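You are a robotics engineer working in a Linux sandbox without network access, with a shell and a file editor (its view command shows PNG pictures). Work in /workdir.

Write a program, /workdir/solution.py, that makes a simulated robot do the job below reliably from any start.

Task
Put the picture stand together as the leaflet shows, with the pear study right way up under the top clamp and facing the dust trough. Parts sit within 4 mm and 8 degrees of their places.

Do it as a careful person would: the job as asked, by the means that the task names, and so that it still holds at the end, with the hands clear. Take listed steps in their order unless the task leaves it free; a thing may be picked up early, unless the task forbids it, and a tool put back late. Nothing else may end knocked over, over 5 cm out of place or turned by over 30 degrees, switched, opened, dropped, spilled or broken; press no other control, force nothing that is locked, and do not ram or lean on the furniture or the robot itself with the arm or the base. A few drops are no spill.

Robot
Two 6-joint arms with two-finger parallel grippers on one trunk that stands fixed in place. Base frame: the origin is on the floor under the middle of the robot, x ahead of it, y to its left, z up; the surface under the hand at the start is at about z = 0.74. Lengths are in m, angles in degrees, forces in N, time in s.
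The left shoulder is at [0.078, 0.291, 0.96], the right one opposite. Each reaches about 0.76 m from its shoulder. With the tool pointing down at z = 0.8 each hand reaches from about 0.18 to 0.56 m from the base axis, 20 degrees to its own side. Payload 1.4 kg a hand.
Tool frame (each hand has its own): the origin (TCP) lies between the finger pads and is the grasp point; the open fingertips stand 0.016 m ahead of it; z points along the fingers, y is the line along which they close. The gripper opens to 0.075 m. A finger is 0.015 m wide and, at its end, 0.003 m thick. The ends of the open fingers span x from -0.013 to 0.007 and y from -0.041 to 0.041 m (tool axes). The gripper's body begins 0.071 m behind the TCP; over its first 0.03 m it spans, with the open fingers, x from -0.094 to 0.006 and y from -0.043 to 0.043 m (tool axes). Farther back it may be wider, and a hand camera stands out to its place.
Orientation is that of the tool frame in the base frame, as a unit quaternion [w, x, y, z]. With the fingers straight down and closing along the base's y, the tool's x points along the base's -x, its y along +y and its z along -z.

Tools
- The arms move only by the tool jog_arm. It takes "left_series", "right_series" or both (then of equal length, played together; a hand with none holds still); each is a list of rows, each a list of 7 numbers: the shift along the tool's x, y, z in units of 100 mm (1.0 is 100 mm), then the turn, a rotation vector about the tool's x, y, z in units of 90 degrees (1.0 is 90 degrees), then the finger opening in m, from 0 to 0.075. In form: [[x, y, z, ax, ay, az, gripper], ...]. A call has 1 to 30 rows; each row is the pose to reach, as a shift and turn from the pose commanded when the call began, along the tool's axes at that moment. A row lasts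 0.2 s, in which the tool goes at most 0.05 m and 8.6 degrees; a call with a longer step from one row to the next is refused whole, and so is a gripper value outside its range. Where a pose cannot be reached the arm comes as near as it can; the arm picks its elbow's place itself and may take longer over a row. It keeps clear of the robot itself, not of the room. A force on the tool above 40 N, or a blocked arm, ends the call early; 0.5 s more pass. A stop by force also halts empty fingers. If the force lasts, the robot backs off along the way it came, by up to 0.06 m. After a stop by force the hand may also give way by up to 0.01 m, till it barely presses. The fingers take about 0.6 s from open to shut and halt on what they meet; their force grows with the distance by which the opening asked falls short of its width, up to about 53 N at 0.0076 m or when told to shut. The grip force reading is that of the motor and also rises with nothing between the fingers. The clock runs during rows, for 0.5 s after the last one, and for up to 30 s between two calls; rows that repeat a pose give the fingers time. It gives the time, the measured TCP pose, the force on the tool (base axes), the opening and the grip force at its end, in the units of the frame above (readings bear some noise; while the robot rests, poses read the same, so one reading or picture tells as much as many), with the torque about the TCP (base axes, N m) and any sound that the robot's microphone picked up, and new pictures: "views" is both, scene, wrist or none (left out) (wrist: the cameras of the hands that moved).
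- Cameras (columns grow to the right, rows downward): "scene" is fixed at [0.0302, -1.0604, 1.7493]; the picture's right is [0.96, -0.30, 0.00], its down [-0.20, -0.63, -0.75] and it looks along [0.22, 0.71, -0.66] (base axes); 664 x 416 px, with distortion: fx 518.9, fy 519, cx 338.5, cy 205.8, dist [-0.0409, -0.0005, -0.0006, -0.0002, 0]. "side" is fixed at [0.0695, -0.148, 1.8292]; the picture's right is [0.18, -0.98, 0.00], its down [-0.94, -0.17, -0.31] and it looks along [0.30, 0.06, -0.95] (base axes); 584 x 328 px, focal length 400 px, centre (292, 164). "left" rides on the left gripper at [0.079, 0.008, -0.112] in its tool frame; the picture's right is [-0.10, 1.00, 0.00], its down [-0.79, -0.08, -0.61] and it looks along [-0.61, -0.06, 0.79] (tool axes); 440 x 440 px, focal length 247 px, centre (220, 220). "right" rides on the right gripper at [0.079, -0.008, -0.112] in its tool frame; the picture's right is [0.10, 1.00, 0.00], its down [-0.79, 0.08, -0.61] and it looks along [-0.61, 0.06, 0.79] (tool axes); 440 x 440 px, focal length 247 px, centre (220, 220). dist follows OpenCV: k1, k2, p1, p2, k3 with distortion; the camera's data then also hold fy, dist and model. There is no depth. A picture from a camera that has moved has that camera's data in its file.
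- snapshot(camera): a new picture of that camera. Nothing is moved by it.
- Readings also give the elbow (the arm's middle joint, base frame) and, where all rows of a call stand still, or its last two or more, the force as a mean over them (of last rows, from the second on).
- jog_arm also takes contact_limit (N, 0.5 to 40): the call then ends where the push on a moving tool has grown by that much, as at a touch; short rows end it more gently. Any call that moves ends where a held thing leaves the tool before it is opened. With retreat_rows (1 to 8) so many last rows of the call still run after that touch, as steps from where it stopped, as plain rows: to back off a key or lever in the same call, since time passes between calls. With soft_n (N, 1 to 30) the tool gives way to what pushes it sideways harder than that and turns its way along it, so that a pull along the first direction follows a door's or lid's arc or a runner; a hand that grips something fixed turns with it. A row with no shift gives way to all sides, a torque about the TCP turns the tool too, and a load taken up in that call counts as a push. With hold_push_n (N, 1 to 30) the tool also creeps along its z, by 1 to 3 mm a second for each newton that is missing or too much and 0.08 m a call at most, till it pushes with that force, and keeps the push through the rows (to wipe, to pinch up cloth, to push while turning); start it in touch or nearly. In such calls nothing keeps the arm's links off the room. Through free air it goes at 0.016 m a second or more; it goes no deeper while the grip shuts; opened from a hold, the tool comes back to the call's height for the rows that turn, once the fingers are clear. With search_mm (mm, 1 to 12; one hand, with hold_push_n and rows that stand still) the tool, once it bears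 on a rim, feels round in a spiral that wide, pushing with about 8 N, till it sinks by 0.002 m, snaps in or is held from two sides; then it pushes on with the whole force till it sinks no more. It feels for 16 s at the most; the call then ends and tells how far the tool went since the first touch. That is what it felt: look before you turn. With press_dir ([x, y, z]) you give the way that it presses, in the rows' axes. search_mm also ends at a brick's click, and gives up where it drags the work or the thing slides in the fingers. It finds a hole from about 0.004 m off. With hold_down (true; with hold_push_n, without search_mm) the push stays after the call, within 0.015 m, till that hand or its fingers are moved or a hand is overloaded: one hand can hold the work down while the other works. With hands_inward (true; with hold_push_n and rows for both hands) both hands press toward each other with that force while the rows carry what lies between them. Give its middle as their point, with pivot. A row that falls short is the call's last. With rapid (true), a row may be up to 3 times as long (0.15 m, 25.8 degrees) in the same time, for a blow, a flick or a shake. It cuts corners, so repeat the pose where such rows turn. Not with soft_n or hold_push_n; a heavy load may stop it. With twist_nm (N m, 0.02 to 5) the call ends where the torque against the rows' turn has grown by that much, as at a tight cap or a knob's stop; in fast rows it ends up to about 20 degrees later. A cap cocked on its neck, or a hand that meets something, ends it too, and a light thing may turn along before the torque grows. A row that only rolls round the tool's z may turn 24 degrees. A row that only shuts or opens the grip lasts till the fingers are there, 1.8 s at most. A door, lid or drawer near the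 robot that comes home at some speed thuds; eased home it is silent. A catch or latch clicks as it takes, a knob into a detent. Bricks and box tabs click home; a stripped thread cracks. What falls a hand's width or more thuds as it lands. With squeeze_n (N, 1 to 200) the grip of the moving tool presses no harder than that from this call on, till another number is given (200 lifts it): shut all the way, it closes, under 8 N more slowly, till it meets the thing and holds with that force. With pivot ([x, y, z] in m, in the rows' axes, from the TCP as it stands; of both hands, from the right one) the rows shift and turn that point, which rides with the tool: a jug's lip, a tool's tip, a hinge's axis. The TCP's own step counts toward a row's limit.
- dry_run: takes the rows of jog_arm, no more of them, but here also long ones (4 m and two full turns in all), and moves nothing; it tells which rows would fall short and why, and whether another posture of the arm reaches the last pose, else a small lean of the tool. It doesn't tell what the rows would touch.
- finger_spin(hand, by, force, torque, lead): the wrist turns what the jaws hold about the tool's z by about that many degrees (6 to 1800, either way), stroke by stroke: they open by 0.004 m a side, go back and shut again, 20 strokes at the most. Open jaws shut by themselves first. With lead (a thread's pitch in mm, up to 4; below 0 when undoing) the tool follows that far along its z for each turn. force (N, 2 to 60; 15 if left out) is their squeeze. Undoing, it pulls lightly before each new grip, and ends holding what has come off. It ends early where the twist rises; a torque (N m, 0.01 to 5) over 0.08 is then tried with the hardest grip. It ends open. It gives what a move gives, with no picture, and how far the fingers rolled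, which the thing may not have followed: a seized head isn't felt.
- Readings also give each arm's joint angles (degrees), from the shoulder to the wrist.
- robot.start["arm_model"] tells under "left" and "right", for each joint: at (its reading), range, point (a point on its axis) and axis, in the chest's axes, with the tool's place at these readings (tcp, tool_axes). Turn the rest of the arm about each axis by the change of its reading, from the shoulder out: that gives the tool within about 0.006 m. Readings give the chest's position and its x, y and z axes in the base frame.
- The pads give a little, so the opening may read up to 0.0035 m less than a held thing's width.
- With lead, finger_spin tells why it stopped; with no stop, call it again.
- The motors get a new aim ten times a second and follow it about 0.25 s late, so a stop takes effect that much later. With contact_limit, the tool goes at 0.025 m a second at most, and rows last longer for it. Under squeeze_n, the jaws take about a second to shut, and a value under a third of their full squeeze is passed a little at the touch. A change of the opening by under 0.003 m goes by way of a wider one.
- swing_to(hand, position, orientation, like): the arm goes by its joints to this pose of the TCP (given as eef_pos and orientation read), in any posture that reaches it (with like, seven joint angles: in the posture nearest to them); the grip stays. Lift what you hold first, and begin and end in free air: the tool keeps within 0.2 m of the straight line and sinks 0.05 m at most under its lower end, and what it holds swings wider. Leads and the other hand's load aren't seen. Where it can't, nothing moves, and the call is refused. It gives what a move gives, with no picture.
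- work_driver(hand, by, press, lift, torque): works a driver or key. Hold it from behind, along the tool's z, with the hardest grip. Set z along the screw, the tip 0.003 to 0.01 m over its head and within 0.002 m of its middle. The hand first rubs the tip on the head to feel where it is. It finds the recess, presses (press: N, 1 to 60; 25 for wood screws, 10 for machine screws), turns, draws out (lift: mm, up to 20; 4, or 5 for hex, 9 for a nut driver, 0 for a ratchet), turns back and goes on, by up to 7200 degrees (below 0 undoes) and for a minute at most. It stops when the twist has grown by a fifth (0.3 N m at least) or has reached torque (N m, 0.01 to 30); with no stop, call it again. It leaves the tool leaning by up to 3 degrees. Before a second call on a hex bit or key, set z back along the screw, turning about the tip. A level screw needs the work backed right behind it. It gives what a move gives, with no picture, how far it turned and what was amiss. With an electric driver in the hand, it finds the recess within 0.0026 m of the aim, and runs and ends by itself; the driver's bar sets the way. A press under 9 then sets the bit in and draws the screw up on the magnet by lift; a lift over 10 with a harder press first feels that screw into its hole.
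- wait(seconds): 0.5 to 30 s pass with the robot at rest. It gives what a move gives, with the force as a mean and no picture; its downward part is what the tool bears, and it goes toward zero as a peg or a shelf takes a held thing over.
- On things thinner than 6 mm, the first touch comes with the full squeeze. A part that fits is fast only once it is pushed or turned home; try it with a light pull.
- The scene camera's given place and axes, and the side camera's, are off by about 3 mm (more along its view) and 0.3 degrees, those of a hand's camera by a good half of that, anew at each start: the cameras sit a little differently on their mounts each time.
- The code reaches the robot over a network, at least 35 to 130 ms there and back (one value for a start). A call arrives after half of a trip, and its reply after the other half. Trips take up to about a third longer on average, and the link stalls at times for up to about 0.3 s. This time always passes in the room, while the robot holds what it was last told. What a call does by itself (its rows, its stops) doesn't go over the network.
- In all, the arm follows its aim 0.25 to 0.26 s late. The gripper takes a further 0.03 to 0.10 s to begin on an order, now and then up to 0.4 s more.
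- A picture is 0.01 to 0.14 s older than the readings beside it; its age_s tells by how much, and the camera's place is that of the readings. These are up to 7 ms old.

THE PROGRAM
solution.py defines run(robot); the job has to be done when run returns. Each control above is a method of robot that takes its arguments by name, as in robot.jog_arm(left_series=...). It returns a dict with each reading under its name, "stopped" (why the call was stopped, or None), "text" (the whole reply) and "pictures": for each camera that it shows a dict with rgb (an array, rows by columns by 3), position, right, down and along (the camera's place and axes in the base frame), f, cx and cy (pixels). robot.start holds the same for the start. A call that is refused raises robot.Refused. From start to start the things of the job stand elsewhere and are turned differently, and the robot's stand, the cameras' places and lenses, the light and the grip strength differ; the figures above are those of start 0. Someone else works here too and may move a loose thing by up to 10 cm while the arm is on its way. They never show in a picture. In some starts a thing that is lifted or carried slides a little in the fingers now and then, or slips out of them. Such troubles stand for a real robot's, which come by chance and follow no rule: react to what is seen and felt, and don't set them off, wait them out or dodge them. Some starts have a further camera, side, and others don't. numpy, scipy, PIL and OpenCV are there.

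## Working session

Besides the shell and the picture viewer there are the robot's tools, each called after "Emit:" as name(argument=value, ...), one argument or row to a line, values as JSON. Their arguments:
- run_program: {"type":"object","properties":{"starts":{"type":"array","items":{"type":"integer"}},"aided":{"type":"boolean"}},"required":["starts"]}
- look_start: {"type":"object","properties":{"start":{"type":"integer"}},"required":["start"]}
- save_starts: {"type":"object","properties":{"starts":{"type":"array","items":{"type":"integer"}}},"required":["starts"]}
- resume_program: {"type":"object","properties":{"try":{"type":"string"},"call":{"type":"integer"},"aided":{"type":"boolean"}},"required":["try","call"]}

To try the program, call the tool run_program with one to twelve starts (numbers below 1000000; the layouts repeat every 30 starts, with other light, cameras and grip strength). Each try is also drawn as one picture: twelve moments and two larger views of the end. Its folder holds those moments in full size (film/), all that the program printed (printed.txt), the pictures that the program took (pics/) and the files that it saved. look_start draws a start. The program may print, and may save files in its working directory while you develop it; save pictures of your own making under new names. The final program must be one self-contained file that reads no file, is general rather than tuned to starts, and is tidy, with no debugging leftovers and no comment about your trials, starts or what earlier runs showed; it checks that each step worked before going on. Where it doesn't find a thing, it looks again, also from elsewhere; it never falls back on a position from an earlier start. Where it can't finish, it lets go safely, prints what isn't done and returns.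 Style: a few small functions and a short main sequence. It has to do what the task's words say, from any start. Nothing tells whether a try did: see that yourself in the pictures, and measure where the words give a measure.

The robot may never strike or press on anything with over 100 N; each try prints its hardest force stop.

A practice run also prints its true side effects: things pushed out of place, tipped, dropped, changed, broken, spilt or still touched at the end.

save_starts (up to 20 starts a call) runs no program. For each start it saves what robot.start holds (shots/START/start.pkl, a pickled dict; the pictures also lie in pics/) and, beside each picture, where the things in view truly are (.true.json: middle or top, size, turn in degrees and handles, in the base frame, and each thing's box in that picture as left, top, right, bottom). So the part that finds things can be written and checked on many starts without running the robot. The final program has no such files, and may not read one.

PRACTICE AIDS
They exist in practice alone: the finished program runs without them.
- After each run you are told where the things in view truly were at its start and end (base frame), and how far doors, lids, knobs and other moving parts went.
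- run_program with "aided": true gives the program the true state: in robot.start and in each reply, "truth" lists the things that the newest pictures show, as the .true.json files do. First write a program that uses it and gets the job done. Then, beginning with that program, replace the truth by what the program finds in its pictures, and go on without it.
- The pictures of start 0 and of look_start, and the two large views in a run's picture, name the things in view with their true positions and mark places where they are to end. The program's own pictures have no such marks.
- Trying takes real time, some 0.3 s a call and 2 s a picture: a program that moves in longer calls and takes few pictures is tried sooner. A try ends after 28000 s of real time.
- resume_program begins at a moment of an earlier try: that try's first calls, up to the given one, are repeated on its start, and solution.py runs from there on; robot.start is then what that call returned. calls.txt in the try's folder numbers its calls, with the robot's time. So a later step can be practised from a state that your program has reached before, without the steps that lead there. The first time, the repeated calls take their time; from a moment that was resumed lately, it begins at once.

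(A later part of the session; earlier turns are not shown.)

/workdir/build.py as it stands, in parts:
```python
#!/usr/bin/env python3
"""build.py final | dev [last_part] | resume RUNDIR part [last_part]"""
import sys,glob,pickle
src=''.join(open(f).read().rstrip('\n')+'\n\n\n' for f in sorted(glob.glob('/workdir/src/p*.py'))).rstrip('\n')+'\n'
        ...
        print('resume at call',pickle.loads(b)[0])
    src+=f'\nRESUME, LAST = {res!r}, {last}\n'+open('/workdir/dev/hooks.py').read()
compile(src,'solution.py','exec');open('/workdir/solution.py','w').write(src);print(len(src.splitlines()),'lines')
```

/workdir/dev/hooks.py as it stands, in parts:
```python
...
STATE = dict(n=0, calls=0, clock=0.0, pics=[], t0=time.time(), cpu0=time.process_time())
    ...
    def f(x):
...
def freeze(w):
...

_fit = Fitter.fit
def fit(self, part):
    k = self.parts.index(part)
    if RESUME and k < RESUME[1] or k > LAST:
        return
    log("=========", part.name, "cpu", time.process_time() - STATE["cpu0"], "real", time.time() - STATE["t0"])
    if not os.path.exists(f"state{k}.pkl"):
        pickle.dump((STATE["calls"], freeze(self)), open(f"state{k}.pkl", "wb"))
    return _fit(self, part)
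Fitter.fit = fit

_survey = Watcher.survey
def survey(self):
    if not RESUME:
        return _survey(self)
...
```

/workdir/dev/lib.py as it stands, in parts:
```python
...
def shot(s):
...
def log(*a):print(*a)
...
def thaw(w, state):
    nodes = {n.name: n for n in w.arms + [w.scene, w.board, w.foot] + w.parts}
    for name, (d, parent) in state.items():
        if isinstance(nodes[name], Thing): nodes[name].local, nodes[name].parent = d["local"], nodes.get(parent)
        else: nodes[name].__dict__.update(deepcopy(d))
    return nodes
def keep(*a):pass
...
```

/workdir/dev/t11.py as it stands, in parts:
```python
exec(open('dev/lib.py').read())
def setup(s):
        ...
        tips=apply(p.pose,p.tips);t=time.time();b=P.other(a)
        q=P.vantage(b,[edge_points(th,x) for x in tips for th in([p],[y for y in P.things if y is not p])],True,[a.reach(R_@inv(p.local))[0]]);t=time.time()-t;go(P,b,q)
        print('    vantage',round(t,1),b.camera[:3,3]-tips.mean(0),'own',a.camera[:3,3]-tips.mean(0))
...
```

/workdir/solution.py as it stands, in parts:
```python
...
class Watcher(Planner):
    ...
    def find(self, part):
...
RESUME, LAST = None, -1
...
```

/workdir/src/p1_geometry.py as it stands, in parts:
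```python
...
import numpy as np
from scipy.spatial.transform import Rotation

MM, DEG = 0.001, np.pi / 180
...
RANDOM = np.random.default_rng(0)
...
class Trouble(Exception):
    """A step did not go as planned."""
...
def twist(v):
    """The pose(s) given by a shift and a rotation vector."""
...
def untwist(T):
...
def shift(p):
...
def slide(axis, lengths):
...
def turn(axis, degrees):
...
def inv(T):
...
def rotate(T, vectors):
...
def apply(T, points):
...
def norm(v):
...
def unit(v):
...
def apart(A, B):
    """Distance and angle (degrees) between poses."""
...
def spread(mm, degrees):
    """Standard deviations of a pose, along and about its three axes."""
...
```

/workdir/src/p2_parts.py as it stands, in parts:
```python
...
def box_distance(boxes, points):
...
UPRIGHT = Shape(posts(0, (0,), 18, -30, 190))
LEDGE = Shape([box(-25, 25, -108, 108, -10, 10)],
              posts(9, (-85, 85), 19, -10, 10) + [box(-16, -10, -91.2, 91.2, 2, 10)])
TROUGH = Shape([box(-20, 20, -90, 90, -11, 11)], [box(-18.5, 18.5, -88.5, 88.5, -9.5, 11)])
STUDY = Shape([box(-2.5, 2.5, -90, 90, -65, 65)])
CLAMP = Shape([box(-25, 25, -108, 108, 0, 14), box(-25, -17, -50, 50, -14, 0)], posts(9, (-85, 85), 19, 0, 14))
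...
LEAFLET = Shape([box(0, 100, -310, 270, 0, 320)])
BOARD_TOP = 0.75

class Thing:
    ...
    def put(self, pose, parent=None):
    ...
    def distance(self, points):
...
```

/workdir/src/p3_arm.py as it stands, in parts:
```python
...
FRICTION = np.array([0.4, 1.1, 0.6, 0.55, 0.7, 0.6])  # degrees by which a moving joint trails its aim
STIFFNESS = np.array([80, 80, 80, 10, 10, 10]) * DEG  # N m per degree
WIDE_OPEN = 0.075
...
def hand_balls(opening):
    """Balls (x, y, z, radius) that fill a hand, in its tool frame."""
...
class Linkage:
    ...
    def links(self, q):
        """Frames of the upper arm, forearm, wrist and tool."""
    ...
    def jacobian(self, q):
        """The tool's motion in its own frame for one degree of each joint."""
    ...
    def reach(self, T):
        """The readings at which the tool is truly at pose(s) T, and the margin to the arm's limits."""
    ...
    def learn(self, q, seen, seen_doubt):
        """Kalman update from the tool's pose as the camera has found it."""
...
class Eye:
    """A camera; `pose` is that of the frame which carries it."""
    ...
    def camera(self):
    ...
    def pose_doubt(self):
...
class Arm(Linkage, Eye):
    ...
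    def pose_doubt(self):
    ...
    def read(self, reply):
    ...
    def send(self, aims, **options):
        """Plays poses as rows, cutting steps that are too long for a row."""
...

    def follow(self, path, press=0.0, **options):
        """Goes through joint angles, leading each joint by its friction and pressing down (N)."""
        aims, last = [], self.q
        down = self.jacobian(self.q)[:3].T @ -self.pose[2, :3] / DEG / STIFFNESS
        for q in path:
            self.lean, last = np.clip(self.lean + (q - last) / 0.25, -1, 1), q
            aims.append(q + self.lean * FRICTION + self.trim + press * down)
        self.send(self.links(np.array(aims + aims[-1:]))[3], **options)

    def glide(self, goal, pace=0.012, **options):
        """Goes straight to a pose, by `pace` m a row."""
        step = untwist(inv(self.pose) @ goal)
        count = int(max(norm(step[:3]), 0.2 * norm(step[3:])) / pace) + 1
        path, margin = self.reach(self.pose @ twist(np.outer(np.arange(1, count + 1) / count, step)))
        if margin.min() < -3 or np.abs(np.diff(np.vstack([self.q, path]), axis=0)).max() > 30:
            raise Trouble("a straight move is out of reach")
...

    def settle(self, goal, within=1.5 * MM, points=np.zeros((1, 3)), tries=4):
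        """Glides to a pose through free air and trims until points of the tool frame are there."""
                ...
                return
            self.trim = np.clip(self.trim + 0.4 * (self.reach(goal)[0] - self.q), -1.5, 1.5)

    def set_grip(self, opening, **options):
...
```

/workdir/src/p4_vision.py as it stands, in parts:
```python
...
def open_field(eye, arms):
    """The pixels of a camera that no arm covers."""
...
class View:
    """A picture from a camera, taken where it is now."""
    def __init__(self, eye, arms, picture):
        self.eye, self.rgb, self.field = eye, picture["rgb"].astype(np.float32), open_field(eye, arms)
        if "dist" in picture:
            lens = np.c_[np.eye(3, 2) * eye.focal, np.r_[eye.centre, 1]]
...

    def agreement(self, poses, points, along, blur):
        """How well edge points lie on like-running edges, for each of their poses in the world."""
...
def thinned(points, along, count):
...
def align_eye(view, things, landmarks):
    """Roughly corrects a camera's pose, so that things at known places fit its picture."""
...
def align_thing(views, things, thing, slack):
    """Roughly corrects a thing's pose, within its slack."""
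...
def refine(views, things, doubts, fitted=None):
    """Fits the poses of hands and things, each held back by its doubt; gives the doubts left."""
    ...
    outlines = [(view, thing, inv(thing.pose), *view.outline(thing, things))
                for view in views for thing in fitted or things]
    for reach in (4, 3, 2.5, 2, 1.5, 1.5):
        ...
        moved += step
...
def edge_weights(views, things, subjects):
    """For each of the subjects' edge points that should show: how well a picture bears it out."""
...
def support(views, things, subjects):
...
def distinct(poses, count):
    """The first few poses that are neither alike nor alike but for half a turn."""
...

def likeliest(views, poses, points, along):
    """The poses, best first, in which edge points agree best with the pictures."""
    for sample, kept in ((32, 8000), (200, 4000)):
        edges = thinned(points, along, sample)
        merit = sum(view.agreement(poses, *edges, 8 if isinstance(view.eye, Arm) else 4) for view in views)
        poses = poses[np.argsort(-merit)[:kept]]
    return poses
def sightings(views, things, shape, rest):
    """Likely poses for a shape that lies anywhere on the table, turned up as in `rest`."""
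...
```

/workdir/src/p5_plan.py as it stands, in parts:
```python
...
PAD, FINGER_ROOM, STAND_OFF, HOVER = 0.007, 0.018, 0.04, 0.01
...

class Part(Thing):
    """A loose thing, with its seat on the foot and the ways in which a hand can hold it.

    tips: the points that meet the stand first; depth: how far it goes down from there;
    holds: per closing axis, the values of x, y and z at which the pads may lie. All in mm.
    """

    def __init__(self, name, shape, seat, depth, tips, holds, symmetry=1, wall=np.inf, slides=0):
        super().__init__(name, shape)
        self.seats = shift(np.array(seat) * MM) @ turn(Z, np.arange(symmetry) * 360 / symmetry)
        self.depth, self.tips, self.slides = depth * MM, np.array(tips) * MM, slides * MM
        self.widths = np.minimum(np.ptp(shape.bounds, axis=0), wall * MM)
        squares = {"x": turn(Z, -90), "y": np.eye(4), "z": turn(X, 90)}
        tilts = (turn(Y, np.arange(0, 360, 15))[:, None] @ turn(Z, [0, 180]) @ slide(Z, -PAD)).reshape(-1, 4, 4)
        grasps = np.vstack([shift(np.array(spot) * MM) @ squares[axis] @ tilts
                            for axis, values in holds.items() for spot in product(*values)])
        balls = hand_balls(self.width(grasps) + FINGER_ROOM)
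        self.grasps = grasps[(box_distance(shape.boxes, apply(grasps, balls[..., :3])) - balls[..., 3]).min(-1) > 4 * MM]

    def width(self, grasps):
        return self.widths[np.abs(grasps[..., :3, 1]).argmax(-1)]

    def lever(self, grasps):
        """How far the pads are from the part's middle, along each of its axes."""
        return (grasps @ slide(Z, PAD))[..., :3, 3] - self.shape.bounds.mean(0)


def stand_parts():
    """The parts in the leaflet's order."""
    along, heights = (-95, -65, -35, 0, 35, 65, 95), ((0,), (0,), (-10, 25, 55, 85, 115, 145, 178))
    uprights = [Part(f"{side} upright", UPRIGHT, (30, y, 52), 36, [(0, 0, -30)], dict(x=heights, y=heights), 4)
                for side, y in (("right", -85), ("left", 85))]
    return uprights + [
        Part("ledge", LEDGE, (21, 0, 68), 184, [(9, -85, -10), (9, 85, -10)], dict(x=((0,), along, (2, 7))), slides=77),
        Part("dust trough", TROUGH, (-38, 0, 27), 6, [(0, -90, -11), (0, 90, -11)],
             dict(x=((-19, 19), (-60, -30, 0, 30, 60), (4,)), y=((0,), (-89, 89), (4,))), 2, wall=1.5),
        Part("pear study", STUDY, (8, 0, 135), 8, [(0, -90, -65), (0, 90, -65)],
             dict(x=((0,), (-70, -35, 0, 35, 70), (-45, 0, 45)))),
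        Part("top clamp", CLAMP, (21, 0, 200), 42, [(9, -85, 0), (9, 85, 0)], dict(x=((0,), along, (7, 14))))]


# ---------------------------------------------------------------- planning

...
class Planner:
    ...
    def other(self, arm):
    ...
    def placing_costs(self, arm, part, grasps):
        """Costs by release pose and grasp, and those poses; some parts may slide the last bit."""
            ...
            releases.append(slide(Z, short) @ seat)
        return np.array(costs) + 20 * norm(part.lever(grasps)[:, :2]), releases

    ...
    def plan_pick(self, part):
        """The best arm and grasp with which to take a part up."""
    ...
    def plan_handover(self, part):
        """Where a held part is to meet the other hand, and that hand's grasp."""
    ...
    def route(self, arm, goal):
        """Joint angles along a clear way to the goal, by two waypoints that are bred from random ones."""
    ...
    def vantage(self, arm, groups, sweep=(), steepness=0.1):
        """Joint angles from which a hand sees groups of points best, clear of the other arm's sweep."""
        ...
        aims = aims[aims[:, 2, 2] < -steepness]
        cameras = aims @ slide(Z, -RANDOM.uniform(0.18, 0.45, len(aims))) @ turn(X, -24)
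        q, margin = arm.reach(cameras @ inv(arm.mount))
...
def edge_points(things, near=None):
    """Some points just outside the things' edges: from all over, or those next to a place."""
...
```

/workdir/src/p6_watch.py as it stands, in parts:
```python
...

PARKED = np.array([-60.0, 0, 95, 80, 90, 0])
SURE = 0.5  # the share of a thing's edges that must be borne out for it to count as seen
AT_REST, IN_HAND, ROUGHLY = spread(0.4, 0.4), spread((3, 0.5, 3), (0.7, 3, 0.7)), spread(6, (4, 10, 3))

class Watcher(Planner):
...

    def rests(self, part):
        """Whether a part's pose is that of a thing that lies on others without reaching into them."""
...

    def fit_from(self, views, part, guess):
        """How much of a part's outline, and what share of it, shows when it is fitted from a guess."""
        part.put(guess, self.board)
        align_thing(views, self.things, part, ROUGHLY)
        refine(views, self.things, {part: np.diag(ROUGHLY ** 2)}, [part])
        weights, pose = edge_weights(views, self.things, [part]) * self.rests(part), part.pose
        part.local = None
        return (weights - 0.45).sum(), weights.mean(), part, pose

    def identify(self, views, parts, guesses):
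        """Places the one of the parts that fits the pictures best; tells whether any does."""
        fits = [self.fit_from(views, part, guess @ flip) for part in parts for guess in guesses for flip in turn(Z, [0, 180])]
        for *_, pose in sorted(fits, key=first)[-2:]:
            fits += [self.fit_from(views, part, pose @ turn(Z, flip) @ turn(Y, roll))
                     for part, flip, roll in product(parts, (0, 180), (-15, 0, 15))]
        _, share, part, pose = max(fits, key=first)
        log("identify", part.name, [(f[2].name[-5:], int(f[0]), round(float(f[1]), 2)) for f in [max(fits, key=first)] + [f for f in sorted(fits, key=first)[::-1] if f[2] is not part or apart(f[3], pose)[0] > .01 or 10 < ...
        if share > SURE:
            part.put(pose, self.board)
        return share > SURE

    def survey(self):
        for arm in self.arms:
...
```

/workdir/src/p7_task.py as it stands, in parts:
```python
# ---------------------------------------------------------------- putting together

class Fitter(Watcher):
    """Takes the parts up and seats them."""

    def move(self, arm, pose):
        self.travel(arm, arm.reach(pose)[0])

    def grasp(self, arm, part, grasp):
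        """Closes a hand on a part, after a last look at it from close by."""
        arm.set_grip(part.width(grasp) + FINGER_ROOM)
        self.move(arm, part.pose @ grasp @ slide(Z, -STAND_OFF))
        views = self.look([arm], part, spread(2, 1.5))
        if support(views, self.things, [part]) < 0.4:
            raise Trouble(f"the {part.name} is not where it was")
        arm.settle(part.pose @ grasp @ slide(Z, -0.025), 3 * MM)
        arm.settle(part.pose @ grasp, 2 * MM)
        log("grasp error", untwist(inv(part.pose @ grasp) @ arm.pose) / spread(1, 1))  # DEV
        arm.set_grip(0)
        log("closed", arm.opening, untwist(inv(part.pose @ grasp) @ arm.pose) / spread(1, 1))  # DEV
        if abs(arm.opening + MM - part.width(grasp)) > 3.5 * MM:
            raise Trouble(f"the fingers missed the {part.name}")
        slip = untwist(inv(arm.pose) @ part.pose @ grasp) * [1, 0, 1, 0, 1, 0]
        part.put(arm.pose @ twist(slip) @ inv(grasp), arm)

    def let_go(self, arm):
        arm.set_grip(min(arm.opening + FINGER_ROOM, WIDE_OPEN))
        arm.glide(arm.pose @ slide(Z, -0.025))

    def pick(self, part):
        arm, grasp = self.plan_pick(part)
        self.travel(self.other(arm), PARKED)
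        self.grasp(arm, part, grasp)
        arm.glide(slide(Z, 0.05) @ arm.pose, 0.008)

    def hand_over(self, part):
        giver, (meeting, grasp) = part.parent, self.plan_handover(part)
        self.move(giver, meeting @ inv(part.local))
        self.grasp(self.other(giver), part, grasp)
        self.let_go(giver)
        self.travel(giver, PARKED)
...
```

View /workdir/pics/a.png

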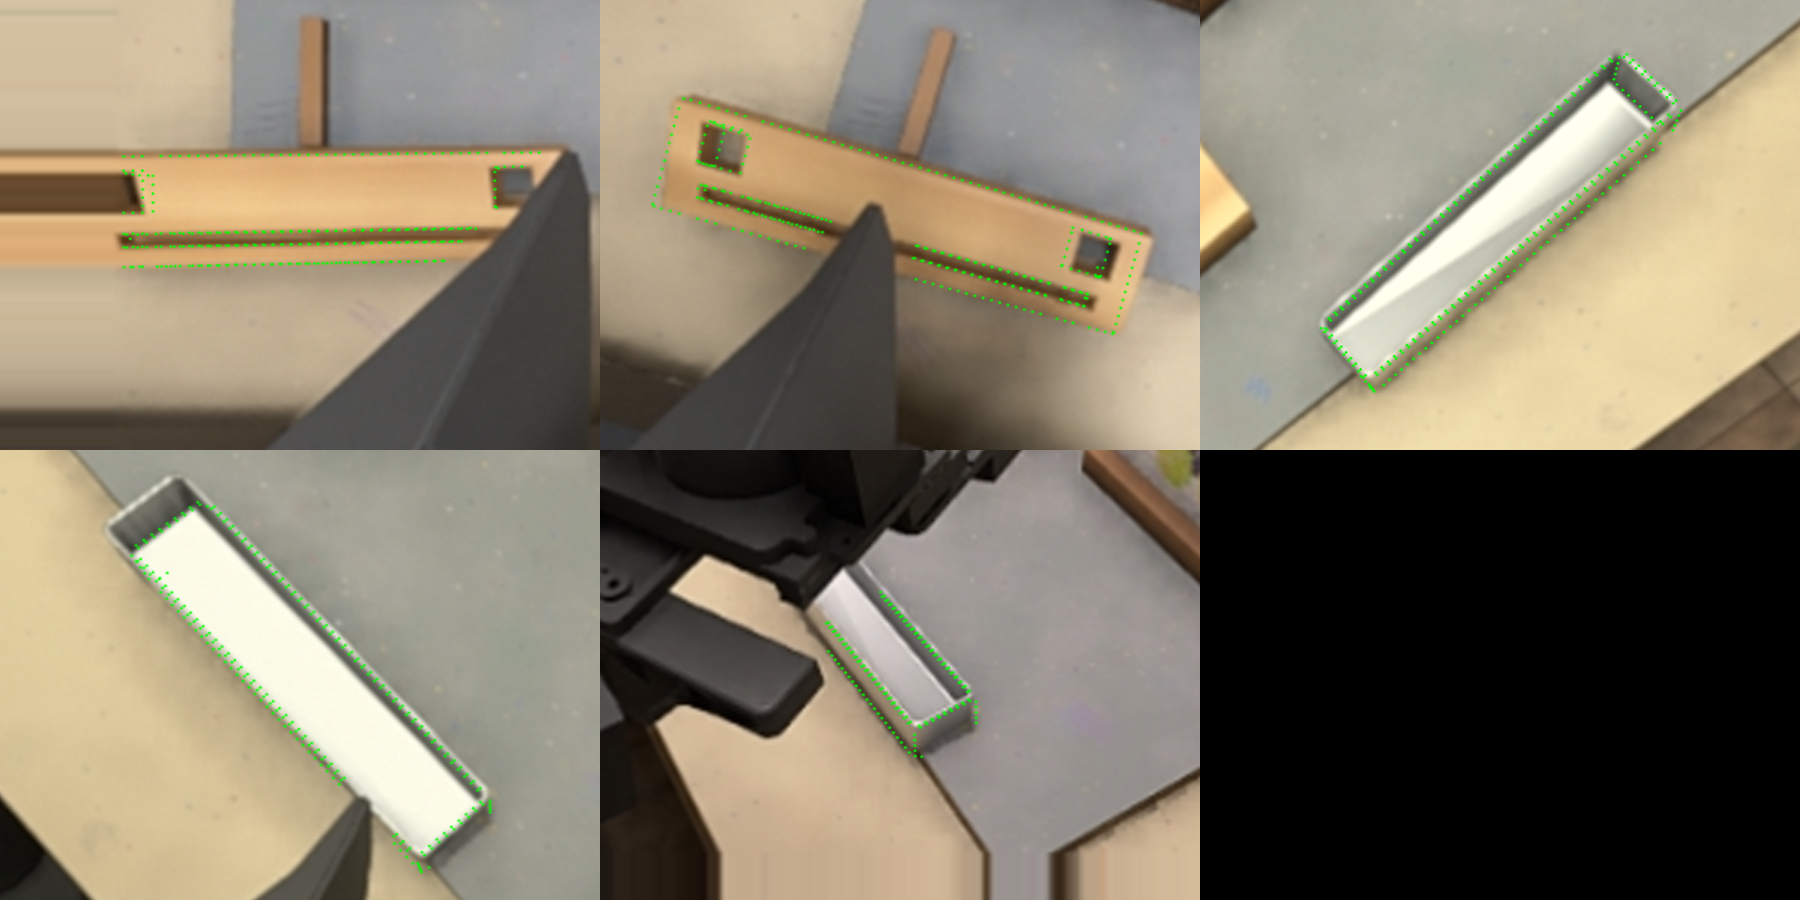

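```bash
cd /workdir && python3 - <<'E'
p='src/p6_watch.py';s=open(p).read()
a=s.index('    def rests(');b=s.index('    def survey(')
s=s[:a]+'''    def fit_from(self, views, part, guess):
        """How much of a part's outline shows, and what share of it, when it is fitted from near a guess."""
        part.put(dropped(part.shape, shift(RANDOM.normal(0, 3 * MM, 3)) @ guess, self.things), self.board)
        align_thing(views, self.things, part, LYING)
        refine(views, self.things, {part: np.diag(LYING ** 2)}, [part])
        weights, pose, part.local = edge_weights(views, self.things, [part]), part.pose, None
        return (weights - 0.45).sum(), weights.mean(), part, pose, guess

    def identify(self, views, parts, guesses):
        """Places the one of the parts that fits the pictures best; tells whether any does."""
        flips = turn(Z, [0, 180])
        fits = [self.fit_from(views, part, guess @ flip) for part, guess, flip in product(parts, guesses, flips)]
        *_, pose, guess = max(fits, key=first)
        guess = shift((pose - guess)[:3, 3]) @ guess
        fits += [self.fit_from(views, part, guess @ flip) for part, flip in product(parts * 4, flips)]
        _, share, part, pose, _ = max(fits, key=first)
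        log("identify", part.name, [(f[2].name[-5:], int(f[0]), round(float(f[1]), 2)) for f in [max(fits, key=first)] + [f for f in sorted(fits, key=first)[::-1] if f[2] is not part or apart(f[3], pose)[0] > .01 or 10 < apart(f[3], pose)[1] < 190 - 20 * (len(part.seats) > 1)][:2]])  # DEV
        if share > SURE:
            part.put(pose, self.board)
        return share > SURE

'''+s[b:]
s=s.replace("AT_REST, IN_HAND, ROUGHLY = spread(0.4, 0.4), spread((3, 0.5, 3), (0.7, 3, 0.7)), spread(6, (4, 10, 3))","AT_REST, IN_HAND, LYING = spread(0.4, 0.4), spread((3, 0.5, 3), (0.7, 3, 0.7)), spread((4, 5, 1), (0.7, 3, 2))")
open(p,'w').write(s)
p='src/p4_vision.py';s=open(p).read()
s+='''

def dropped(shape, pose, things):
    """The pose in which a shape would come to lie on the things if it were let fall from this one."""
    body = np.clip(RANDOM.uniform(*shape.bounds + [[-0.01], [0.01]], (2000, 3)), *shape.bounds)
    body = rotate(pose, body[box_distance(shape.boxes, body) == 0])
    levels = np.arange(TABLE_TOP, TABLE_TOP + 0.04, 2 * MM)[:, None]
    columns = (body + pose[:3, 3]) * (X + Y) + levels[..., None] * Z
    ground = np.max([np.where(thing.distance(columns) < 0.9 * MM, levels, TABLE_TOP) for thing in things], (0, 1))
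    rise = np.c_[np.ones(len(body)), body[:, 1], -body[:, 0]]
    height, *tilt = linprog(rise.mean(0), -rise, body[:, 2] - ground, bounds=[(0, 1), (-0.5, 0.5), (-0.5, 0.5)]).x
    return twist(np.r_[pose[:2, 3], height, tilt, 0]) @ shift(-pose[:3, 3]) @ pose
'''
open(p,'w').write(s)
p='src/p2_parts.py';s=open(p).read()
s=s.replace('BOARD_TOP = 0.75','TABLE_TOP, BOARD_TOP = 0.74, 0.75')
open(p,'w').write(s)
p='src/p1_geometry.py';s=open(p).read()
s=s.replace('from scipy.spatial','from scipy.optimize import linprog\nfrom scipy.spatial')
open(p,'w').write(s)
E
./py dev/t15.py runs/012_* | grep -v identify
```

```text
== 012_start0
 | [ 1. -0. -2.] yaw 1 tilt 18/18 | [ 1.  0. -1.] yaw -0 tilt 0/0 | [-0. -1. -2.] yaw -0 tilt 0/0 15
== 012_start13
 | [-0.  1.  1.] yaw -0 tilt 3/3 | [-0.  0.  0.] yaw -0 tilt 0/0 | [ 0.  0. -0.] yaw 0 tilt 12/13 18
== 012_start23
 | [  7. -13.   1.] yaw 3 tilt 3/9 | [-1. -0.  1.] yaw -0 tilt 25/25 | [-1.  1.  0.] yaw 1 tilt 0/0 16
== 012_start3
 | [ 0.  0. -0.] yaw 0 tilt 4/4 | [ 1. -0. -1.] yaw 0 tilt 9/9 | [ 0.  0. -1.] yaw 0 tilt 0/0 17
== 012_start4
 | [ 1.  0. -2.] yaw -0 tilt 14/13 | [ 0.  0. -0.] yaw 0 tilt 1/0 | [-0. -0. -2.] yaw -0 tilt 0/0 16
== 012_start5
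 | [ 0.  0. -1.] yaw -0 tilt 3/3 | [ 1. -0. -0.] yaw -0 tilt 8/8 | [ 0.  0. -1.] yaw 180 tilt 2/0 16
== 012_start6
 | [-1. -0. -0.] yaw -0 tilt 17/22 | [ 1.  0. -1.] yaw -0 tilt 0/0 | [-1. -0. -1.] yaw -0 tilt 1/0 15
== 012_start9
 | [1. 0. 0.] yaw -0 tilt 21/19 | [-0.  0.  0.] yaw 0 tilt 0/0 | [-0. -0. -1.] yaw -0 tilt 0/0 17
```

```bash
cd /workdir && python3 - <<'E'
p='src/p6_watch.py';s=open(p).read()
a=s.index('PARKED =');b=s.index('    def fit_from(')
s=s[:a]+'''PARKED, AHEAD = np.array([-60.0, 0, 95, 80, 90, 0]), np.array([0.0, -10, 95, 80, 90, 0])
SURE = 0.5  # the share of a thing's edges that must be borne out for it to count as seen
AT_REST, LYING = spread(0.4, 0.4), spread((4, 5, 1), (0.7, 3, 2))
IN_HAND = spread((3, 1.2, 3), (0.3, 3, 0.3))


class Watcher(Planner):
    """Keeps the poses of hands and things up to date with the cameras."""

    def __init__(self, robot):
        super().__init__(robot)
        self.robot, self.scene = robot, Eye("scene", robot.start["pictures"]["scene"])

    def travel(self, arm, q):
        if np.abs(q - arm.q).max() > 1.5:
            arm.follow(self.route(arm, q))

    def photograph(self, eyes):
        reply = self.robot.wait(seconds=0.5)
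        for arm in self.arms:
            arm.read(reply)
        return [View(eye, self.arms, self.robot.snapshot(camera=eye.name)["pictures"][eye.name]) for eye in eyes]

    def orient(self, view, unsure=None):
        """Finds a camera's pose from the things at rest; ignores them if they do not show clearly."""
        eye, things, start = view.eye, self.things, view.eye.pose
        landmarks, results = [thing for thing in things if not thing.held and thing is not unsure], []
        while len(results) < 4 and not any(share > 0.68 for share, _ in results):
            align_eye(view, things, landmarks)
            refine([view], things, {eye: eye.pose_doubt()}, landmarks)
            results.append((support([view], things, landmarks), eye.pose))
            eye.pose = start
        share, eye.pose = max(results, key=first)
        log("orient", eye.name, np.round([r[0] for r in results], 2), untwist(inv(start) @ eye.pose) / spread(1, 1))  # DEV
        if share < SURE:
            eye.pose, view.ignored = start, landmarks

    def look(self, eyes, subject=None, slack=None):
        """Takes pictures and fits the hands' poses to them, and a subject's within its slack."""
        views, things = self.photograph(eyes), self.things
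        for view in views:
            self.orient(view, subject)
        doubts = {eye: eye.pose_doubt() for eye in eyes} | {thing: np.diag(AT_REST ** 2) for thing in things[1:]}
        if subject:
            align_thing(views, things, subject, slack)
            doubts[subject] = np.diag(slack ** 2)
        for node, doubt in refine(views, things, doubts).items():
            if node in self.arms:
                node.learn(node.q, node.pose, doubt)
        for view in views:
            view.eye = copy(view.eye)
        keep(self, views, subject)  # DEV
        return views

    def spot_board(self):
        """Tries to find the board, and all that has its place on it, in the scene camera."""
        self.board.put(np.eye(4))
        tops = [(apply(thing.pose, thing.shape.points[top]), thing.shape.along[top])
                for thing in (self.board, self.foot) for top in [thing.shape.outward[:, 2] > 0]]
        poses = twist(RANDOM.uniform([0.3, -0.45, BOARD_TOP, 0, 0, -0.4], [0.6, 0.3, BOARD_TOP, 0, 0, 0.4], (60000, 6)))
        views, slack, results = self.photograph([self.scene]), spread((10, 10, 0.01), (0.001, 0.001, 2)), []
        for pose in distinct(likeliest(views[0], poses, *map(np.vstack, zip(*tops))), 6):
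            self.board.put(pose)
            for _ in range(4):
                refine(views, self.things, {self.board: np.diag(slack ** 2)})
            results.append((support(views, self.things, self.things), self.board.pose))
        share, self.board.local = max(results, key=first)
        log("board", np.round([r[0] for r in results], 2), untwist(self.board.pose) / spread(1, 1))  # DEV
        return share > 0.6

    def survey(self):
        for k, place in ((0, (105, 220, 34)), (1, (105, 310, 34)), (4, (80, -265, 69))):
            self.parts[k].parent, self.parts[k].local = self.board, shift(np.array(place) * MM)
        for posture in (PARKED, AHEAD) * 2:
            if self.spot_board():
                return self.find()
            for arm in self.arms:
                arm.follow(np.linspace(arm.q, posture, 20))
        raise Trouble("the work board is not to be seen")

    def overview(self):
        """Pictures of the whole work place: two from each hand and one from the scene camera."""
        patch, views = np.array(list(product(np.linspace(-0.2, 0.1, 6), np.linspace(-0.18, 0.18, 7), [0.03]))), []
        for arm in self.arms:
            self.travel(self.other(arm), PARKED)
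            arm.set_grip(WIDE_OPEN)
            for y in (0.15, 0.3):
                self.travel(arm, self.vantage(arm, [apply(self.board.pose, patch - arm.sign * y * Y)], steepness=0.75))
                views += self.look([arm])
        return views + self.look([self.scene])

'''+s[b:]
a=s.rindex('    def survey(')
s=s[:a]+'''    def find(self):
        """Looks the work place over until the places of all parts are known."""
        for _ in range(3):
            views = self.overview()
            while missing := [part for part in self.parts if part.local is None]:
                if not self.identify(views, missing, sightings(views, self.things + self.scenery, missing[0].shape, np.eye(4))):
                    break
            else:
                return keep(self, views)  # DEV
                return
        raise Trouble(f"the {missing[0].name} is not to be seen")
'''
open(p,'w').write(s)

p='src/p4_vision.py';s=open(p).read()
s=s.replace('''def likeliest(views, poses, points, along):
    """The poses, best first, in which edge points agree best with the pictures."""
    for sample, kept in ((32, 8000), (200, 4000)):
        edges = thinned(points, along, sample)
        merit = sum(view.agreement(poses, *edges, 8 if isinstance(view.eye, Arm) else 4) for view in views)
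        poses = poses[np.argsort(-merit)[:kept]]''','''def likeliest(view, poses, points, along):
    """The poses, best first, in which edge points agree best with a picture."""
    for sample, kept in ((80, 8000), (400, 4000)):
        poses = poses[np.argsort(-view.agreement(poses, *thinned(points, along, sample), 4))[:kept]]''')
s=s.replace('''        self.eye, self.rgb, self.field = eye, picture["rgb"].astype(np.float32), open_field(eye, arms)
''','''        self.eye, self.field, self.ignored = eye, open_field(eye, arms), []
        self.rgb = picture["rgb"].astype(np.float32)
''')
s=s.replace('for view in views for thing in fitted or things]','for view in views for thing in fitted or things if thing not in view.ignored]')
open(p,'w').write(s)

p='src/p3_arm.py';s=open(p).read()
a=s.index('    def follow(');b=s.index('    def glide(')
s=s[:a]+'''    def follow(self, path, push=0 * Z, at=0 * Z):
        """Goes through joint angles, leading each joint by its friction; a point of the tool may push (N)."""
        J, aims, last = self.jacobian(self.q).T / DEG, [], self.q
        for q in path:
            self.lean, last = np.clip(self.lean + (q - last) / 0.25, -1, 1), q
            aims.append(q + self.lean * FRICTION + self.trim)
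        aims += push @ rotate(self.pose, J[:, :3] + np.cross(J[:, 3:], at)).T / STIFFNESS
        self.send(self.links(np.vstack([aims, aims[-1]]))[3])

'''+s[b:]
s=s.replace("aims += push @","aims = aims + push @").replace('-1.5, 1.5)','-3, 3)')
open(p,'w').write(s)

p='src/p5_plan.py';s=open(p).read()
a=s.index('class Part(');b=s.index('# ---------------------------------------------------------------- planning')
s=s[:a]+'''class Part(Thing):
    """A loose thing, with its seat on the foot and the ways in which a hand can hold it.

    tips: the points that meet the stand first; depth: how far it goes down from there;
    slant: its turn about x and y as it does so (degrees); slides: how far it may slide down alone;
    holds: a closing axis, with the values of x, y and z at which the pads may lie. Lengths in mm.
    """

    def __init__(self, name, shape, seat, depth, tips, slant, holds, symmetry=1, slides=0):
        super().__init__(name, shape)
        self.seats = shift(np.array(seat) * MM) @ turn(Z, np.arange(symmetry) * 360 / symmetry)
        self.depth, self.tips, self.slides = depth * MM, np.array(tips) * MM, slides * MM
        self.slant, self.grasp = np.r_[slant, 0] * DEG, None
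        squares = {"x": turn(Z, -90), "y": np.eye(4), "z": turn(X, 90)}
        tilts = (turn(Y, np.arange(0, 360, 15))[:, None] @ turn(Z, [0, 180]) @ slide(Z, -PAD)).reshape(-1, 4, 4)
        grasps = np.vstack([shift(np.array(spot) * MM) @ squares[axis] @ tilts
                            for axis, *values in holds for spot in product(*values)])
        balls = hand_balls(self.width(grasps) + FINGER_ROOM)
        self.grasps = grasps[(box_distance(shape.boxes, apply(grasps, balls[..., :3])) - balls[..., 3]).min(-1) > 4 * MM]

    def width(self, grasps):
        """What lies between the pads: the whole part, or the trough's wall if they are off its middle."""
        closing = grasps[..., :3, 1]
        whole = np.ptp(self.shape.bounds, axis=0)[np.abs(closing).argmax(-1)]
        return np.where(np.abs((self.lever(grasps) * closing).sum(-1)) > 0.012, 1.5 * MM, whole)

    def lever(self, grasps):
        """How far the pads are from the part's middle, along each of its axes."""
        return (grasps @ slide(Z, PAD))[..., :3, 3] - self.shape.bounds.mean(0)


def stand_parts():
    """The parts in the leaflet's order."""
    along, heights = (-95, -65, -35, 0, 35, 65, 95), (-10, 25, 55, 85, 115, 145, 178)
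    uprights = [Part(f"{side} upright", UPRIGHT, (30, y, 52), 36, [(0, 0, -30)], (-4, 4),
                     [(axis, [0], [0], heights) for axis in "xy"], 4) for side, y in (("right", -85), ("left", 85))]
    return uprights + [
        Part("ledge", LEDGE, (21, 0, 68), 184, [(9, -85, -10), (9, 85, -10)], (0, -6), [("x", [0], along, (2, 7))], slides=77),
        Part("dust trough", TROUGH, (-38, 0, 27), 6, [(0, -90, -11), (0, 90, -11)], (0, 2),
             [("x", (-19, 0, 19), (-75, -35, 0, 35, 75), (8,)), ("y", [0], (-89, 89), (8,))], 2),
        Part("pear study", STUDY, (8, 0, 135), 8, [(0, -90, -65), (0, 90, -65)], (0, 0),
             [("x", [0], (-70, -35, 0, 35, 70), (-45, 0, 45))]),
        Part("top clamp", CLAMP, (21, 0, 200), 42, [(9, -85, 0), (9, 85, 0)], (0, -6), [("x", [0], along, (7, 12))])]


'''+s[b:]
s=s.replace("return np.array(costs) + 20 * norm(part.lever(grasps)[:, :2]), releases","return np.array(costs) + 15 * norm(grasps[:, None, :3, 3] - part.tips).max(1), releases")
s=s.replace("RANDOM.uniform(0.18, 0.45, len(aims))","RANDOM.uniform(0.18, 0.5, len(aims))")
open(p,'w').write(s)

open('src/p7_task.py','w').write('''# ---------------------------------------------------------------- putting together

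class Fitter(Watcher):
    """Takes the parts up and seats them."""

    def move(self, arm, pose):
        self.travel(arm, arm.reach(pose)[0])

    def sees(self, eyes, part, slack):
        return support(self.look(eyes, part, slack), self.things, [part]) > 0.45

    def grasp(self, arm, part, grasp):
        """Closes a hand on a part, after a last look at it from close by."""
        arm.set_grip(part.width(grasp) + FINGER_ROOM)
        self.move(arm, part.pose @ grasp @ slide(Z, -STAND_OFF))
        if not self.sees([arm], part, spread(2, 1.5)):
            raise Trouble(f"the {part.name} is not where it was")
        arm.settle(part.pose @ grasp @ slide(Z, -0.025), 3 * MM)
        arm.settle(part.pose @ grasp, 2 * MM)
        log("grasp error", untwist(inv(part.pose @ grasp) @ arm.pose) / spread(1, 1))  # DEV
        arm.set_grip(0)
        log("closed", arm.opening, untwist(inv(part.pose @ grasp) @ arm.pose) / spread(1, 1))  # DEV
        if abs(arm.opening + MM - part.width(grasp)) > 3.5 * MM:
            raise Trouble(f"the fingers missed the {part.name}")
        part.put(part.pose, arm)
        part.grasp = grasp
        self.square(part)

    @staticmethod
    def square(part):
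        """Takes a held part to lie flat between the pads."""
        part.local = twist(untwist(part.local @ part.grasp) * [1, 0, 1, 0, 1, 0]) @ inv(part.grasp)

    def check_hold(self, part):
        self.square(part)
        seen = self.sees(self.arms, part, IN_HAND)
        log("in hand", untwist(part.local @ part.grasp) / spread(1, 1), part.parent.opening)  # DEV
        if not seen:
            raise Trouble(f"the {part.name} has slipped")

    def let_go(self, arm):
        arm.lean, arm.trim = np.zeros((2, 6))
        arm.follow([arm.q])
        arm.set_grip(min(arm.opening + FINGER_ROOM, WIDE_OPEN))
        arm.glide(arm.pose @ slide(Z, -0.025))

    def pick(self, part):
        arm, grasp = self.plan_pick(part)
        self.travel(self.other(arm), PARKED)
        self.grasp(arm, part, grasp)
        arm.glide(slide(Z, 0.05) @ arm.pose, 0.008)

    def hand_over(self, part):
        giver, (meeting, grasp) = part.parent, self.plan_handover(part)
        self.move(giver, meeting @ inv(part.local))
        self.grasp(self.other(giver), part, grasp)
        self.let_go(giver)
        self.travel(giver, PARKED)

    def seat(self, part, pose):
        return min(self.foot.pose @ part.seats, key=lambda seat: apart(seat, pose)[1])

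    def misfit(self, part):
        """Where the part's tips are, as seen from where they first meet the stand."""
        return apply(part.pose, part.tips) - apply(slide(Z, part.depth) @ self.seat(part, part.pose), part.tips)

    def tools(self, part, offsets, slants=0):
        """Tool poses that hold a part's tips at offsets from where they meet the stand, more or less aslant."""
        tip = shift(part.tips.mean(0))
        moves = twist(np.concatenate(np.broadcast_arrays(offsets, np.multiply.outer(slants, part.slant)), -1))
        return slide(Z, part.depth) @ self.seat(part, part.pose) @ tip @ moves @ inv(part.local @ tip)

    def line_up(self, part, release):
        """Brings a part over its seat, and the other hand to where it can watch."""
        arm, watcher = part.parent, self.other(part.parent)
        self.move(arm, slide(Z, part.depth + 2 * HOVER) @ self.seat(part, release) @ inv(part.local))
        others = [thing for thing in self.things if thing is not part]
        groups = [edge_points(things, tip) for tip in apply(part.pose, part.tips) for things in ([part], others)]
        sweep = np.linspace(arm.q, arm.reach(release @ inv(part.local))[0], 3)
        self.travel(watcher, self.vantage(watcher, groups, sweep))
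        self.check_hold(part)

    def feel_in(self, part):
        """Sets a part down aslant beside its place, wags it across till it drops in, and rights it."""
        arm, aside = part.parent, -3 * MM * np.array([1, bool(part.slant[0]), 0])
        arm.settle(self.tools(part, aside + HOVER * Z, 1), points=apply(part.local, part.tips))
        log("before look", self.misfit(part).ravel() / MM)  # DEV
        self.check_hold(part)
        log("after look", self.misfit(part).ravel() / MM)  # DEV
        arm.settle(self.tools(part, aside + 5 * MM * Z, 1), points=apply(part.local, part.tips))
        arm.glide(self.tools(part, aside - MM * Z, 1), 2 * MM)
        log("touch", self.misfit(part).ravel() / MM)  # DEV
        t = np.linspace(0, 1, 25)[:, None]
        self.rub(part, aside * (1 - 2 * t) + 3 * MM * Y * np.sin(6 * np.pi * t) - MM * Z, 1)
        log("swept", self.misfit(part).ravel() / MM)  # DEV
        self.rub(part, -aside * (1 - t) + 2 * MM * Y * np.sin(6 * np.pi * t) - (1 + 3 * t) * MM * Z, 1 - t[:, 0])
        log("righted", self.misfit(part).ravel() / MM)  # DEV

    def rub(self, part, offsets, slants=0, press=2):
        """Moves a part's tips through offsets, pressing them down (N) and pushing them along."""
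        push = press * (rotate(part.pose, 0.5 * unit(np.gradient(offsets, axis=0) * (X + Y))) - Z)
        path = part.parent.reach(self.tools(part, offsets, slants))[0]
        part.parent.follow(path, push, apply(part.local, part.tips).mean(0))

    def place(self, part, release):
        arm = part.parent
        self.line_up(part, release)
        for _ in range(5):
            self.feel_in(part)
            self.check_hold(part)
            log("seen", self.misfit(part).ravel() / MM, untwist(inv(self.seat(part, part.pose)) @ part.pose)[3:] / DEG)  # DEV
            if self.misfit(part)[:, 2].max() < -3 * MM:
                break
            arm.glide(slide(Z, 0.015) @ arm.pose, 5 * MM)
        else:
            raise Trouble(f"the {part.name} does not go in")
        seat, tip = self.seat(part, release), apply(part.local, part.tips).mean(0)
        arm.glide(self.tools(part, self.misfit(part).mean(0) * Z), 3 * MM, push=-Z, at=tip)
        arm.glide(slide(Z, (release - seat)[2, 3]) @ seat @ inv(part.local), 5 * MM, push=-Z, at=tip)
        log("down", (self.misfit(part) + part.depth * Z).ravel() / MM, "short", (release - seat)[2, 3] / MM)  # DEV
        part.put(seat, self.foot)
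        self.let_go(arm)
        if not self.sees(self.arms, part, spread(3, 2)):
            part.local = None
            return
        log("seated", untwist(inv(self.seat(part, part.pose)) @ part.pose) / spread(1, 1), "foot", untwist(self.foot.local) / spread(1, 1))  # DEV

    def seated(self, part):
        return part.parent is self.foot and part.local is not None and (apart(self.seat(part, part.pose), part.pose) < np.array([3 * MM, 4])).all()

    def step(self, part):
        """Does what comes next for a part."""
        if part.local is None:
            return self.find()
        if not part.held:
            return self.pick(part)
        costs, releases = self.placing_costs(part.parent, part, inv(part.local)[None])
        log("placing cost", costs.min())  # DEV
        if costs.min() > 12:
            return self.hand_over(part)
        self.place(part, releases[costs.argmin()])

    def fit(self, part):
        for _ in range(5):
            if self.seated(part):
                return
            self.step(part)
        raise Trouble(f"the {part.name} could not be seated")


def run(robot):
    fitter = Fitter(robot)
    fitter.survey()
    for part in fitter.parts:
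        fitter.fit(part)
''')

p='dev/hooks.py';s=open(p).read()
a=s.index('_fit = Fitter.fit');b=s.index('_survey =')
s=s[:a]+'''_fit = Fitter.fit
def fit(self, part):
    if self.parts.index(part) <= LAST:
        return _fit(self, part)
Fitter.fit = fit

_step = Fitter.step
def step(self, part):
    log("=========", part.name, "state", STATE["calls"], "real", int(time.time() - STATE["t0"]))
    pickle.dump((STATE["calls"], freeze(self)), open(f"state{STATE['calls']}.pkl", "wb"))
    return _step(self, part)
Fitter.step = step

'''+s[b:]
s=s.replace('''nodes[name].local, nodes[name].parent = d["local"], nodes.get(parent)''','''nodes[name].local, nodes[name].parent, nodes[name].grasp = d["local"], nodes.get(parent), d.get("grasp")''')
open(p,'w').write(s)
p='dev/lib.py';s=open(p).read()
s=s.replace('''nodes[name].local, nodes[name].parent = d["local"], nodes.get(parent)''','''nodes[name].local, nodes[name].parent, nodes[name].grasp = d["local"], nodes.get(parent), d.get("grasp")''')
open(p,'w').write(s)
p='build.py';s=open(p).read()
s=s.replace("import sys,glob,pickle","import sys,glob,pickle,os").replace("open('/workdir/dev/hooks.py').read()","open('/workdir/dev/hooks.py').read()+(open(os.environ['EXP']).read() if 'EXP' in os.environ else '')")
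open(p,'w').write(s)
E
cat > dev/t9.py <<'E'
exec(open('dev/lib.py').read())
L=[]
def log(*a):L.append(a)
for s in range(30):
    r=shot(s);w=Watcher(r);w.photograph=lambda eyes:[View(w.scene,w.arms,r.start['pictures']['scene'])];w.find=lambda:1
    t=time.time()
    try:w.survey()
    except Exception as e:pass
    print(s,np.sort(L[-1][1])[::-1][:2],((w.board.pose[:2,3]-r.truth['picture stand work board']['centre'][:2])/MM).round(),round(L[-1][2][5],1),end=' | ' if s%3<2 else '\n')
print(time.time()-t)
E
./py dev/t9.py; sed -i 's/,True,\[a.reach/,[a.reach/' dev/t11.py; ./py dev/t11.py 29 15 | grep -vE "route.* [0-9]+ [0-9.]+$|^    n |vantage"
```

```text
0 [0.8  0.39] [-3. -6.] -0.0 | 1 [0.8  0.43] [-0. -7.] 0.1 | 2 [0.78 0.33] [-5.  0.] 0.3
3 [0.77 0.31] [2. 1.] 0.1 | 4 [0.77 0.42] [ 0. -5.] 0.1 | 5 [0.79 0.39] [ 0. -1.] 0.0
6 [0.6  0.45] [4. 8.] -0.0 | 7 [0.77 0.47] [-2.  1.] 0.3 | 8 [0.76 0.38] [-4. -1.] -0.3
9 [0.71 0.41] [ 4. -8.] 0.1 | 10 [0.74 0.38] [-2.  2.] 0.0 | 11 [0.76 0.4 ] [ 2. -1.] 0.0
12 [0.44 0.27] [ 2. -5.] -2.4 | 13 [0.79 0.45] [-2.  3.] 0.1 | 14 [0.69 0.39] [2. 6.] 0.1
15 [0.52 0.39] [ 5. -5.] -2.0 | 16 [0.79 0.36] [-3. -4.] 0.0 | 17 [0.77 0.29] [-5.  0.] 0.1
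18 [0.74 0.4 ] [ 7. -5.] -0.2 | 19 [0.77 0.39] [ 3. -5.] 0.1 | 20 [0.78 0.39] [-2. -4.] 0.3
21 [0.82 0.38] [1. 0.] 0.0 | 22 [0.66 0.41] [  5. -17.] 0.2 | 23 [0.32 0.29] [131. -83.] -11.6
24 [0.69 0.41] [-0. -5.] 0.1 | 25 [0.78 0.39] [-0. -5.] 0.2 | 26 [0.76 0.31] [5. 5.] -0.2
27 [0.79 0.43] [-5.  1.] 0.3 | 28 [0.78 0.37] [-4. -4.] 0.1 | 29 [0.76 0.28] [-1. -3.] -0.0
1.385037899017334
===== 29 [ 0.41 -0.15]
plan_pick right upright [(np.float64(3.2), 'left', 'pad[0, 0, 115] z[0.97, 0.0, -0.26] x[-0.26, 0.0, -0.97]'), (np.float64(2.3), 'right', 'pad[0, 0, 55] z[0.87, 0.0, -0.5] x[-0.5, 0.0, -0.87]')]
    place right 1.7 short 0.0
plan_pick left upright [(np.float64(2.2), 'left', 'pad[0, 0, 55] z[0.87, 0.0, -0.5] x[-0.5, 0.0, -0.87]'), (np.float64(2.5), 'right', 'pad[0, 0, 25] z[-0.0, 0.87, -0.5] x[0.0, -0.5, -0.87]')]
    place left 1.6 short 0.0
plan_pick ledge [(np.float64(9.3), 'left', 'pad[0, 95, 7] z[0.0, -0.71, -0.71] x[-0.0, 0.71, -0.71]'), (np.float64(7.8), 'right', 'pad[0, 0, 2] z[-0.0, 0.5, -0.87] x[0.0, -0.87, -0.5]')]
plan_handover ledge 7.0 pad[0, 65, 7] z[0.0, -0.97, -0.26] x[-0.0, 0.26, -0.97]
    t 0.4
    place left 5.2 short 0.042
plan_pick dust trough [(np.float64(2.7), 'right', 'pad[19, 0, 8] z[0.0, -0.26, -0.97] x[-0.0, 0.97, -0.26]')]
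    place right 2.2 short 0.0
plan_pick pear study [(np.float64(4.9), 'right', 'pad[0, -35, 45] z[0.0, -0.0, -1.0] x[0.0, -1.0, 0.0]')]
    place right 3.7 short 0.0
    route right the right arm finds no clear way 4.0
plan_pick top clamp [(np.float64(5.0), 'left', 'pad[0, 95, 12] z[0.0, -0.71, -0.71] x[-0.0, 0.71, -0.71]'), (np.float64(5.0), 'right', 'pad[0, 35, 7] z[-0.0, 0.5, -0.87] x[0.0, -0.87, -0.5]')]
    place right 4.1 short 0.0
===== 15 [ 0.46 -0.25]
plan_pick right upright [(np.float64(6.4), 'left', 'pad[0, 0, 115] z[0.87, 0.0, -0.5] x[-0.5, 0.0, -0.87]'), (np.float64(2.2), 'right', 'pad[0, 0, 55] z[0.87, 0.0, -0.5] x[-0.5, 0.0, -0.87]')]
    place right 1.6 short 0.0
plan_pick left upright [(np.float64(2.6), 'left', 'pad[0, 0, 25] z[0.0, -0.87, -0.5] x[-0.0, 0.5, -0.87]'), (np.float64(2.2), 'right', 'pad[0, 0, 55] z[0.87, 0.0, -0.5] x[-0.5, 0.0, -0.87]')]
    place right 1.6 short 0.0
plan_pick ledge [(np.float64(16.3), 'left', 'pad[0, 0, 2] z[0.0, -0.26, -0.97] x[-0.0, 0.97, -0.26]'), (np.float64(9.6), 'right', 'pad[0, 0, 2] z[-0.0, 0.5, -0.87] x[0.0, -0.87, -0.5]')]
plan_handover ledge 6.4 pad[0, 65, 7] z[0.0, -0.97, -0.26] x[-0.0, 0.26, -0.97]
    t 0.4
    place left 5.3 short 0.042
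plan_pick dust trough [(np.float64(2.8), 'right', 'pad[19, 0, 8] z[0.0, -0.26, -0.97] x[-0.0, 0.97, -0.26]')]
    place right 2.3 short 0.0
plan_pick pear study [(np.float64(17.4), 'right', 'pad[0, 0, 45] z[0.0, -0.5, -0.87] x[0.0, -0.87, 0.5]')]
plan_handover pear study 9.0 pad[0, 35, -45] z[0.0, -0.97, 0.26] x[0.0, -0.26, -0.97]
    t 0.3
plan_handover pear study 5.2 pad[0, 0, 45] z[-0.0, 0.5, -0.87] x[0.0, -0.87, -0.5]
    t 0.2
    place right 4.0 short 0.0
plan_pick top clamp [(np.float64(16.3), 'left', 'pad[0, 0, 7] z[0.0, -0.5, -0.87] x[-0.0, 0.87, -0.5]'), (np.float64(7.5), 'right', 'pad[0, 0, 7] z[-0.0, 0.26, -0.97] x[0.0, -0.97, -0.26]')]
plan_handover top clamp 4.0 pad[0, 65, 7] z[0.0, -1.0, 0.0] x[0.0, -0.0, -1.0]
    t 0.2
    place left 3.0 short 0.0
```

```bash
cd /workdir && python3 - <<'E'
p='src/p6_watch.py';s=open(p).read()
s=s.replace('''        for pose in distinct(likeliest(views[0], poses, *map(np.vstack, zip(*tops))), 6):
            self.board.put(pose)
            for _ in range(4):''','''        guesses = distinct(likeliest(views[0], poses, *map(np.vstack, zip(*tops))), 5)
        for _ in range(12):
            self.board.put(guesses.pop() if guesses else max(results, key=first)[1] @ twist(RANDOM.normal(0, slack)))
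            for _ in range(3):''')
open(p,'w').write(s)
E
./py dev/t9.py | grep -E "(^| )(6|12|15|22|23) \["; ./build.py dev 1
```

```text
6 [0.67 0.66] [4. 5.] 0.3 | 7 [0.77 0.77] [-2.  1.] 0.3 | 8 [0.76 0.76] [-4. -1.] -0.3
12 [0.78 0.78] [ 4. -2.] -0.0 | 13 [0.79 0.79] [-2.  3.] 0.1 | 14 [0.51 0.46] [3. 5.] -0.5
15 [0.81 0.81] [8. 6.] 0.2 | 16 [0.79 0.79] [-3. -4.] 0.0 | 17 [0.29 0.29] [ 27. 286.] 3.8
21 [0.82 0.82] [1. 0.] 0.0 | 22 [0.68 0.66] [  6. -19.] 0.5 | 23 [0.34 0.34] [106. -52.] -3.2
1311 lines
```

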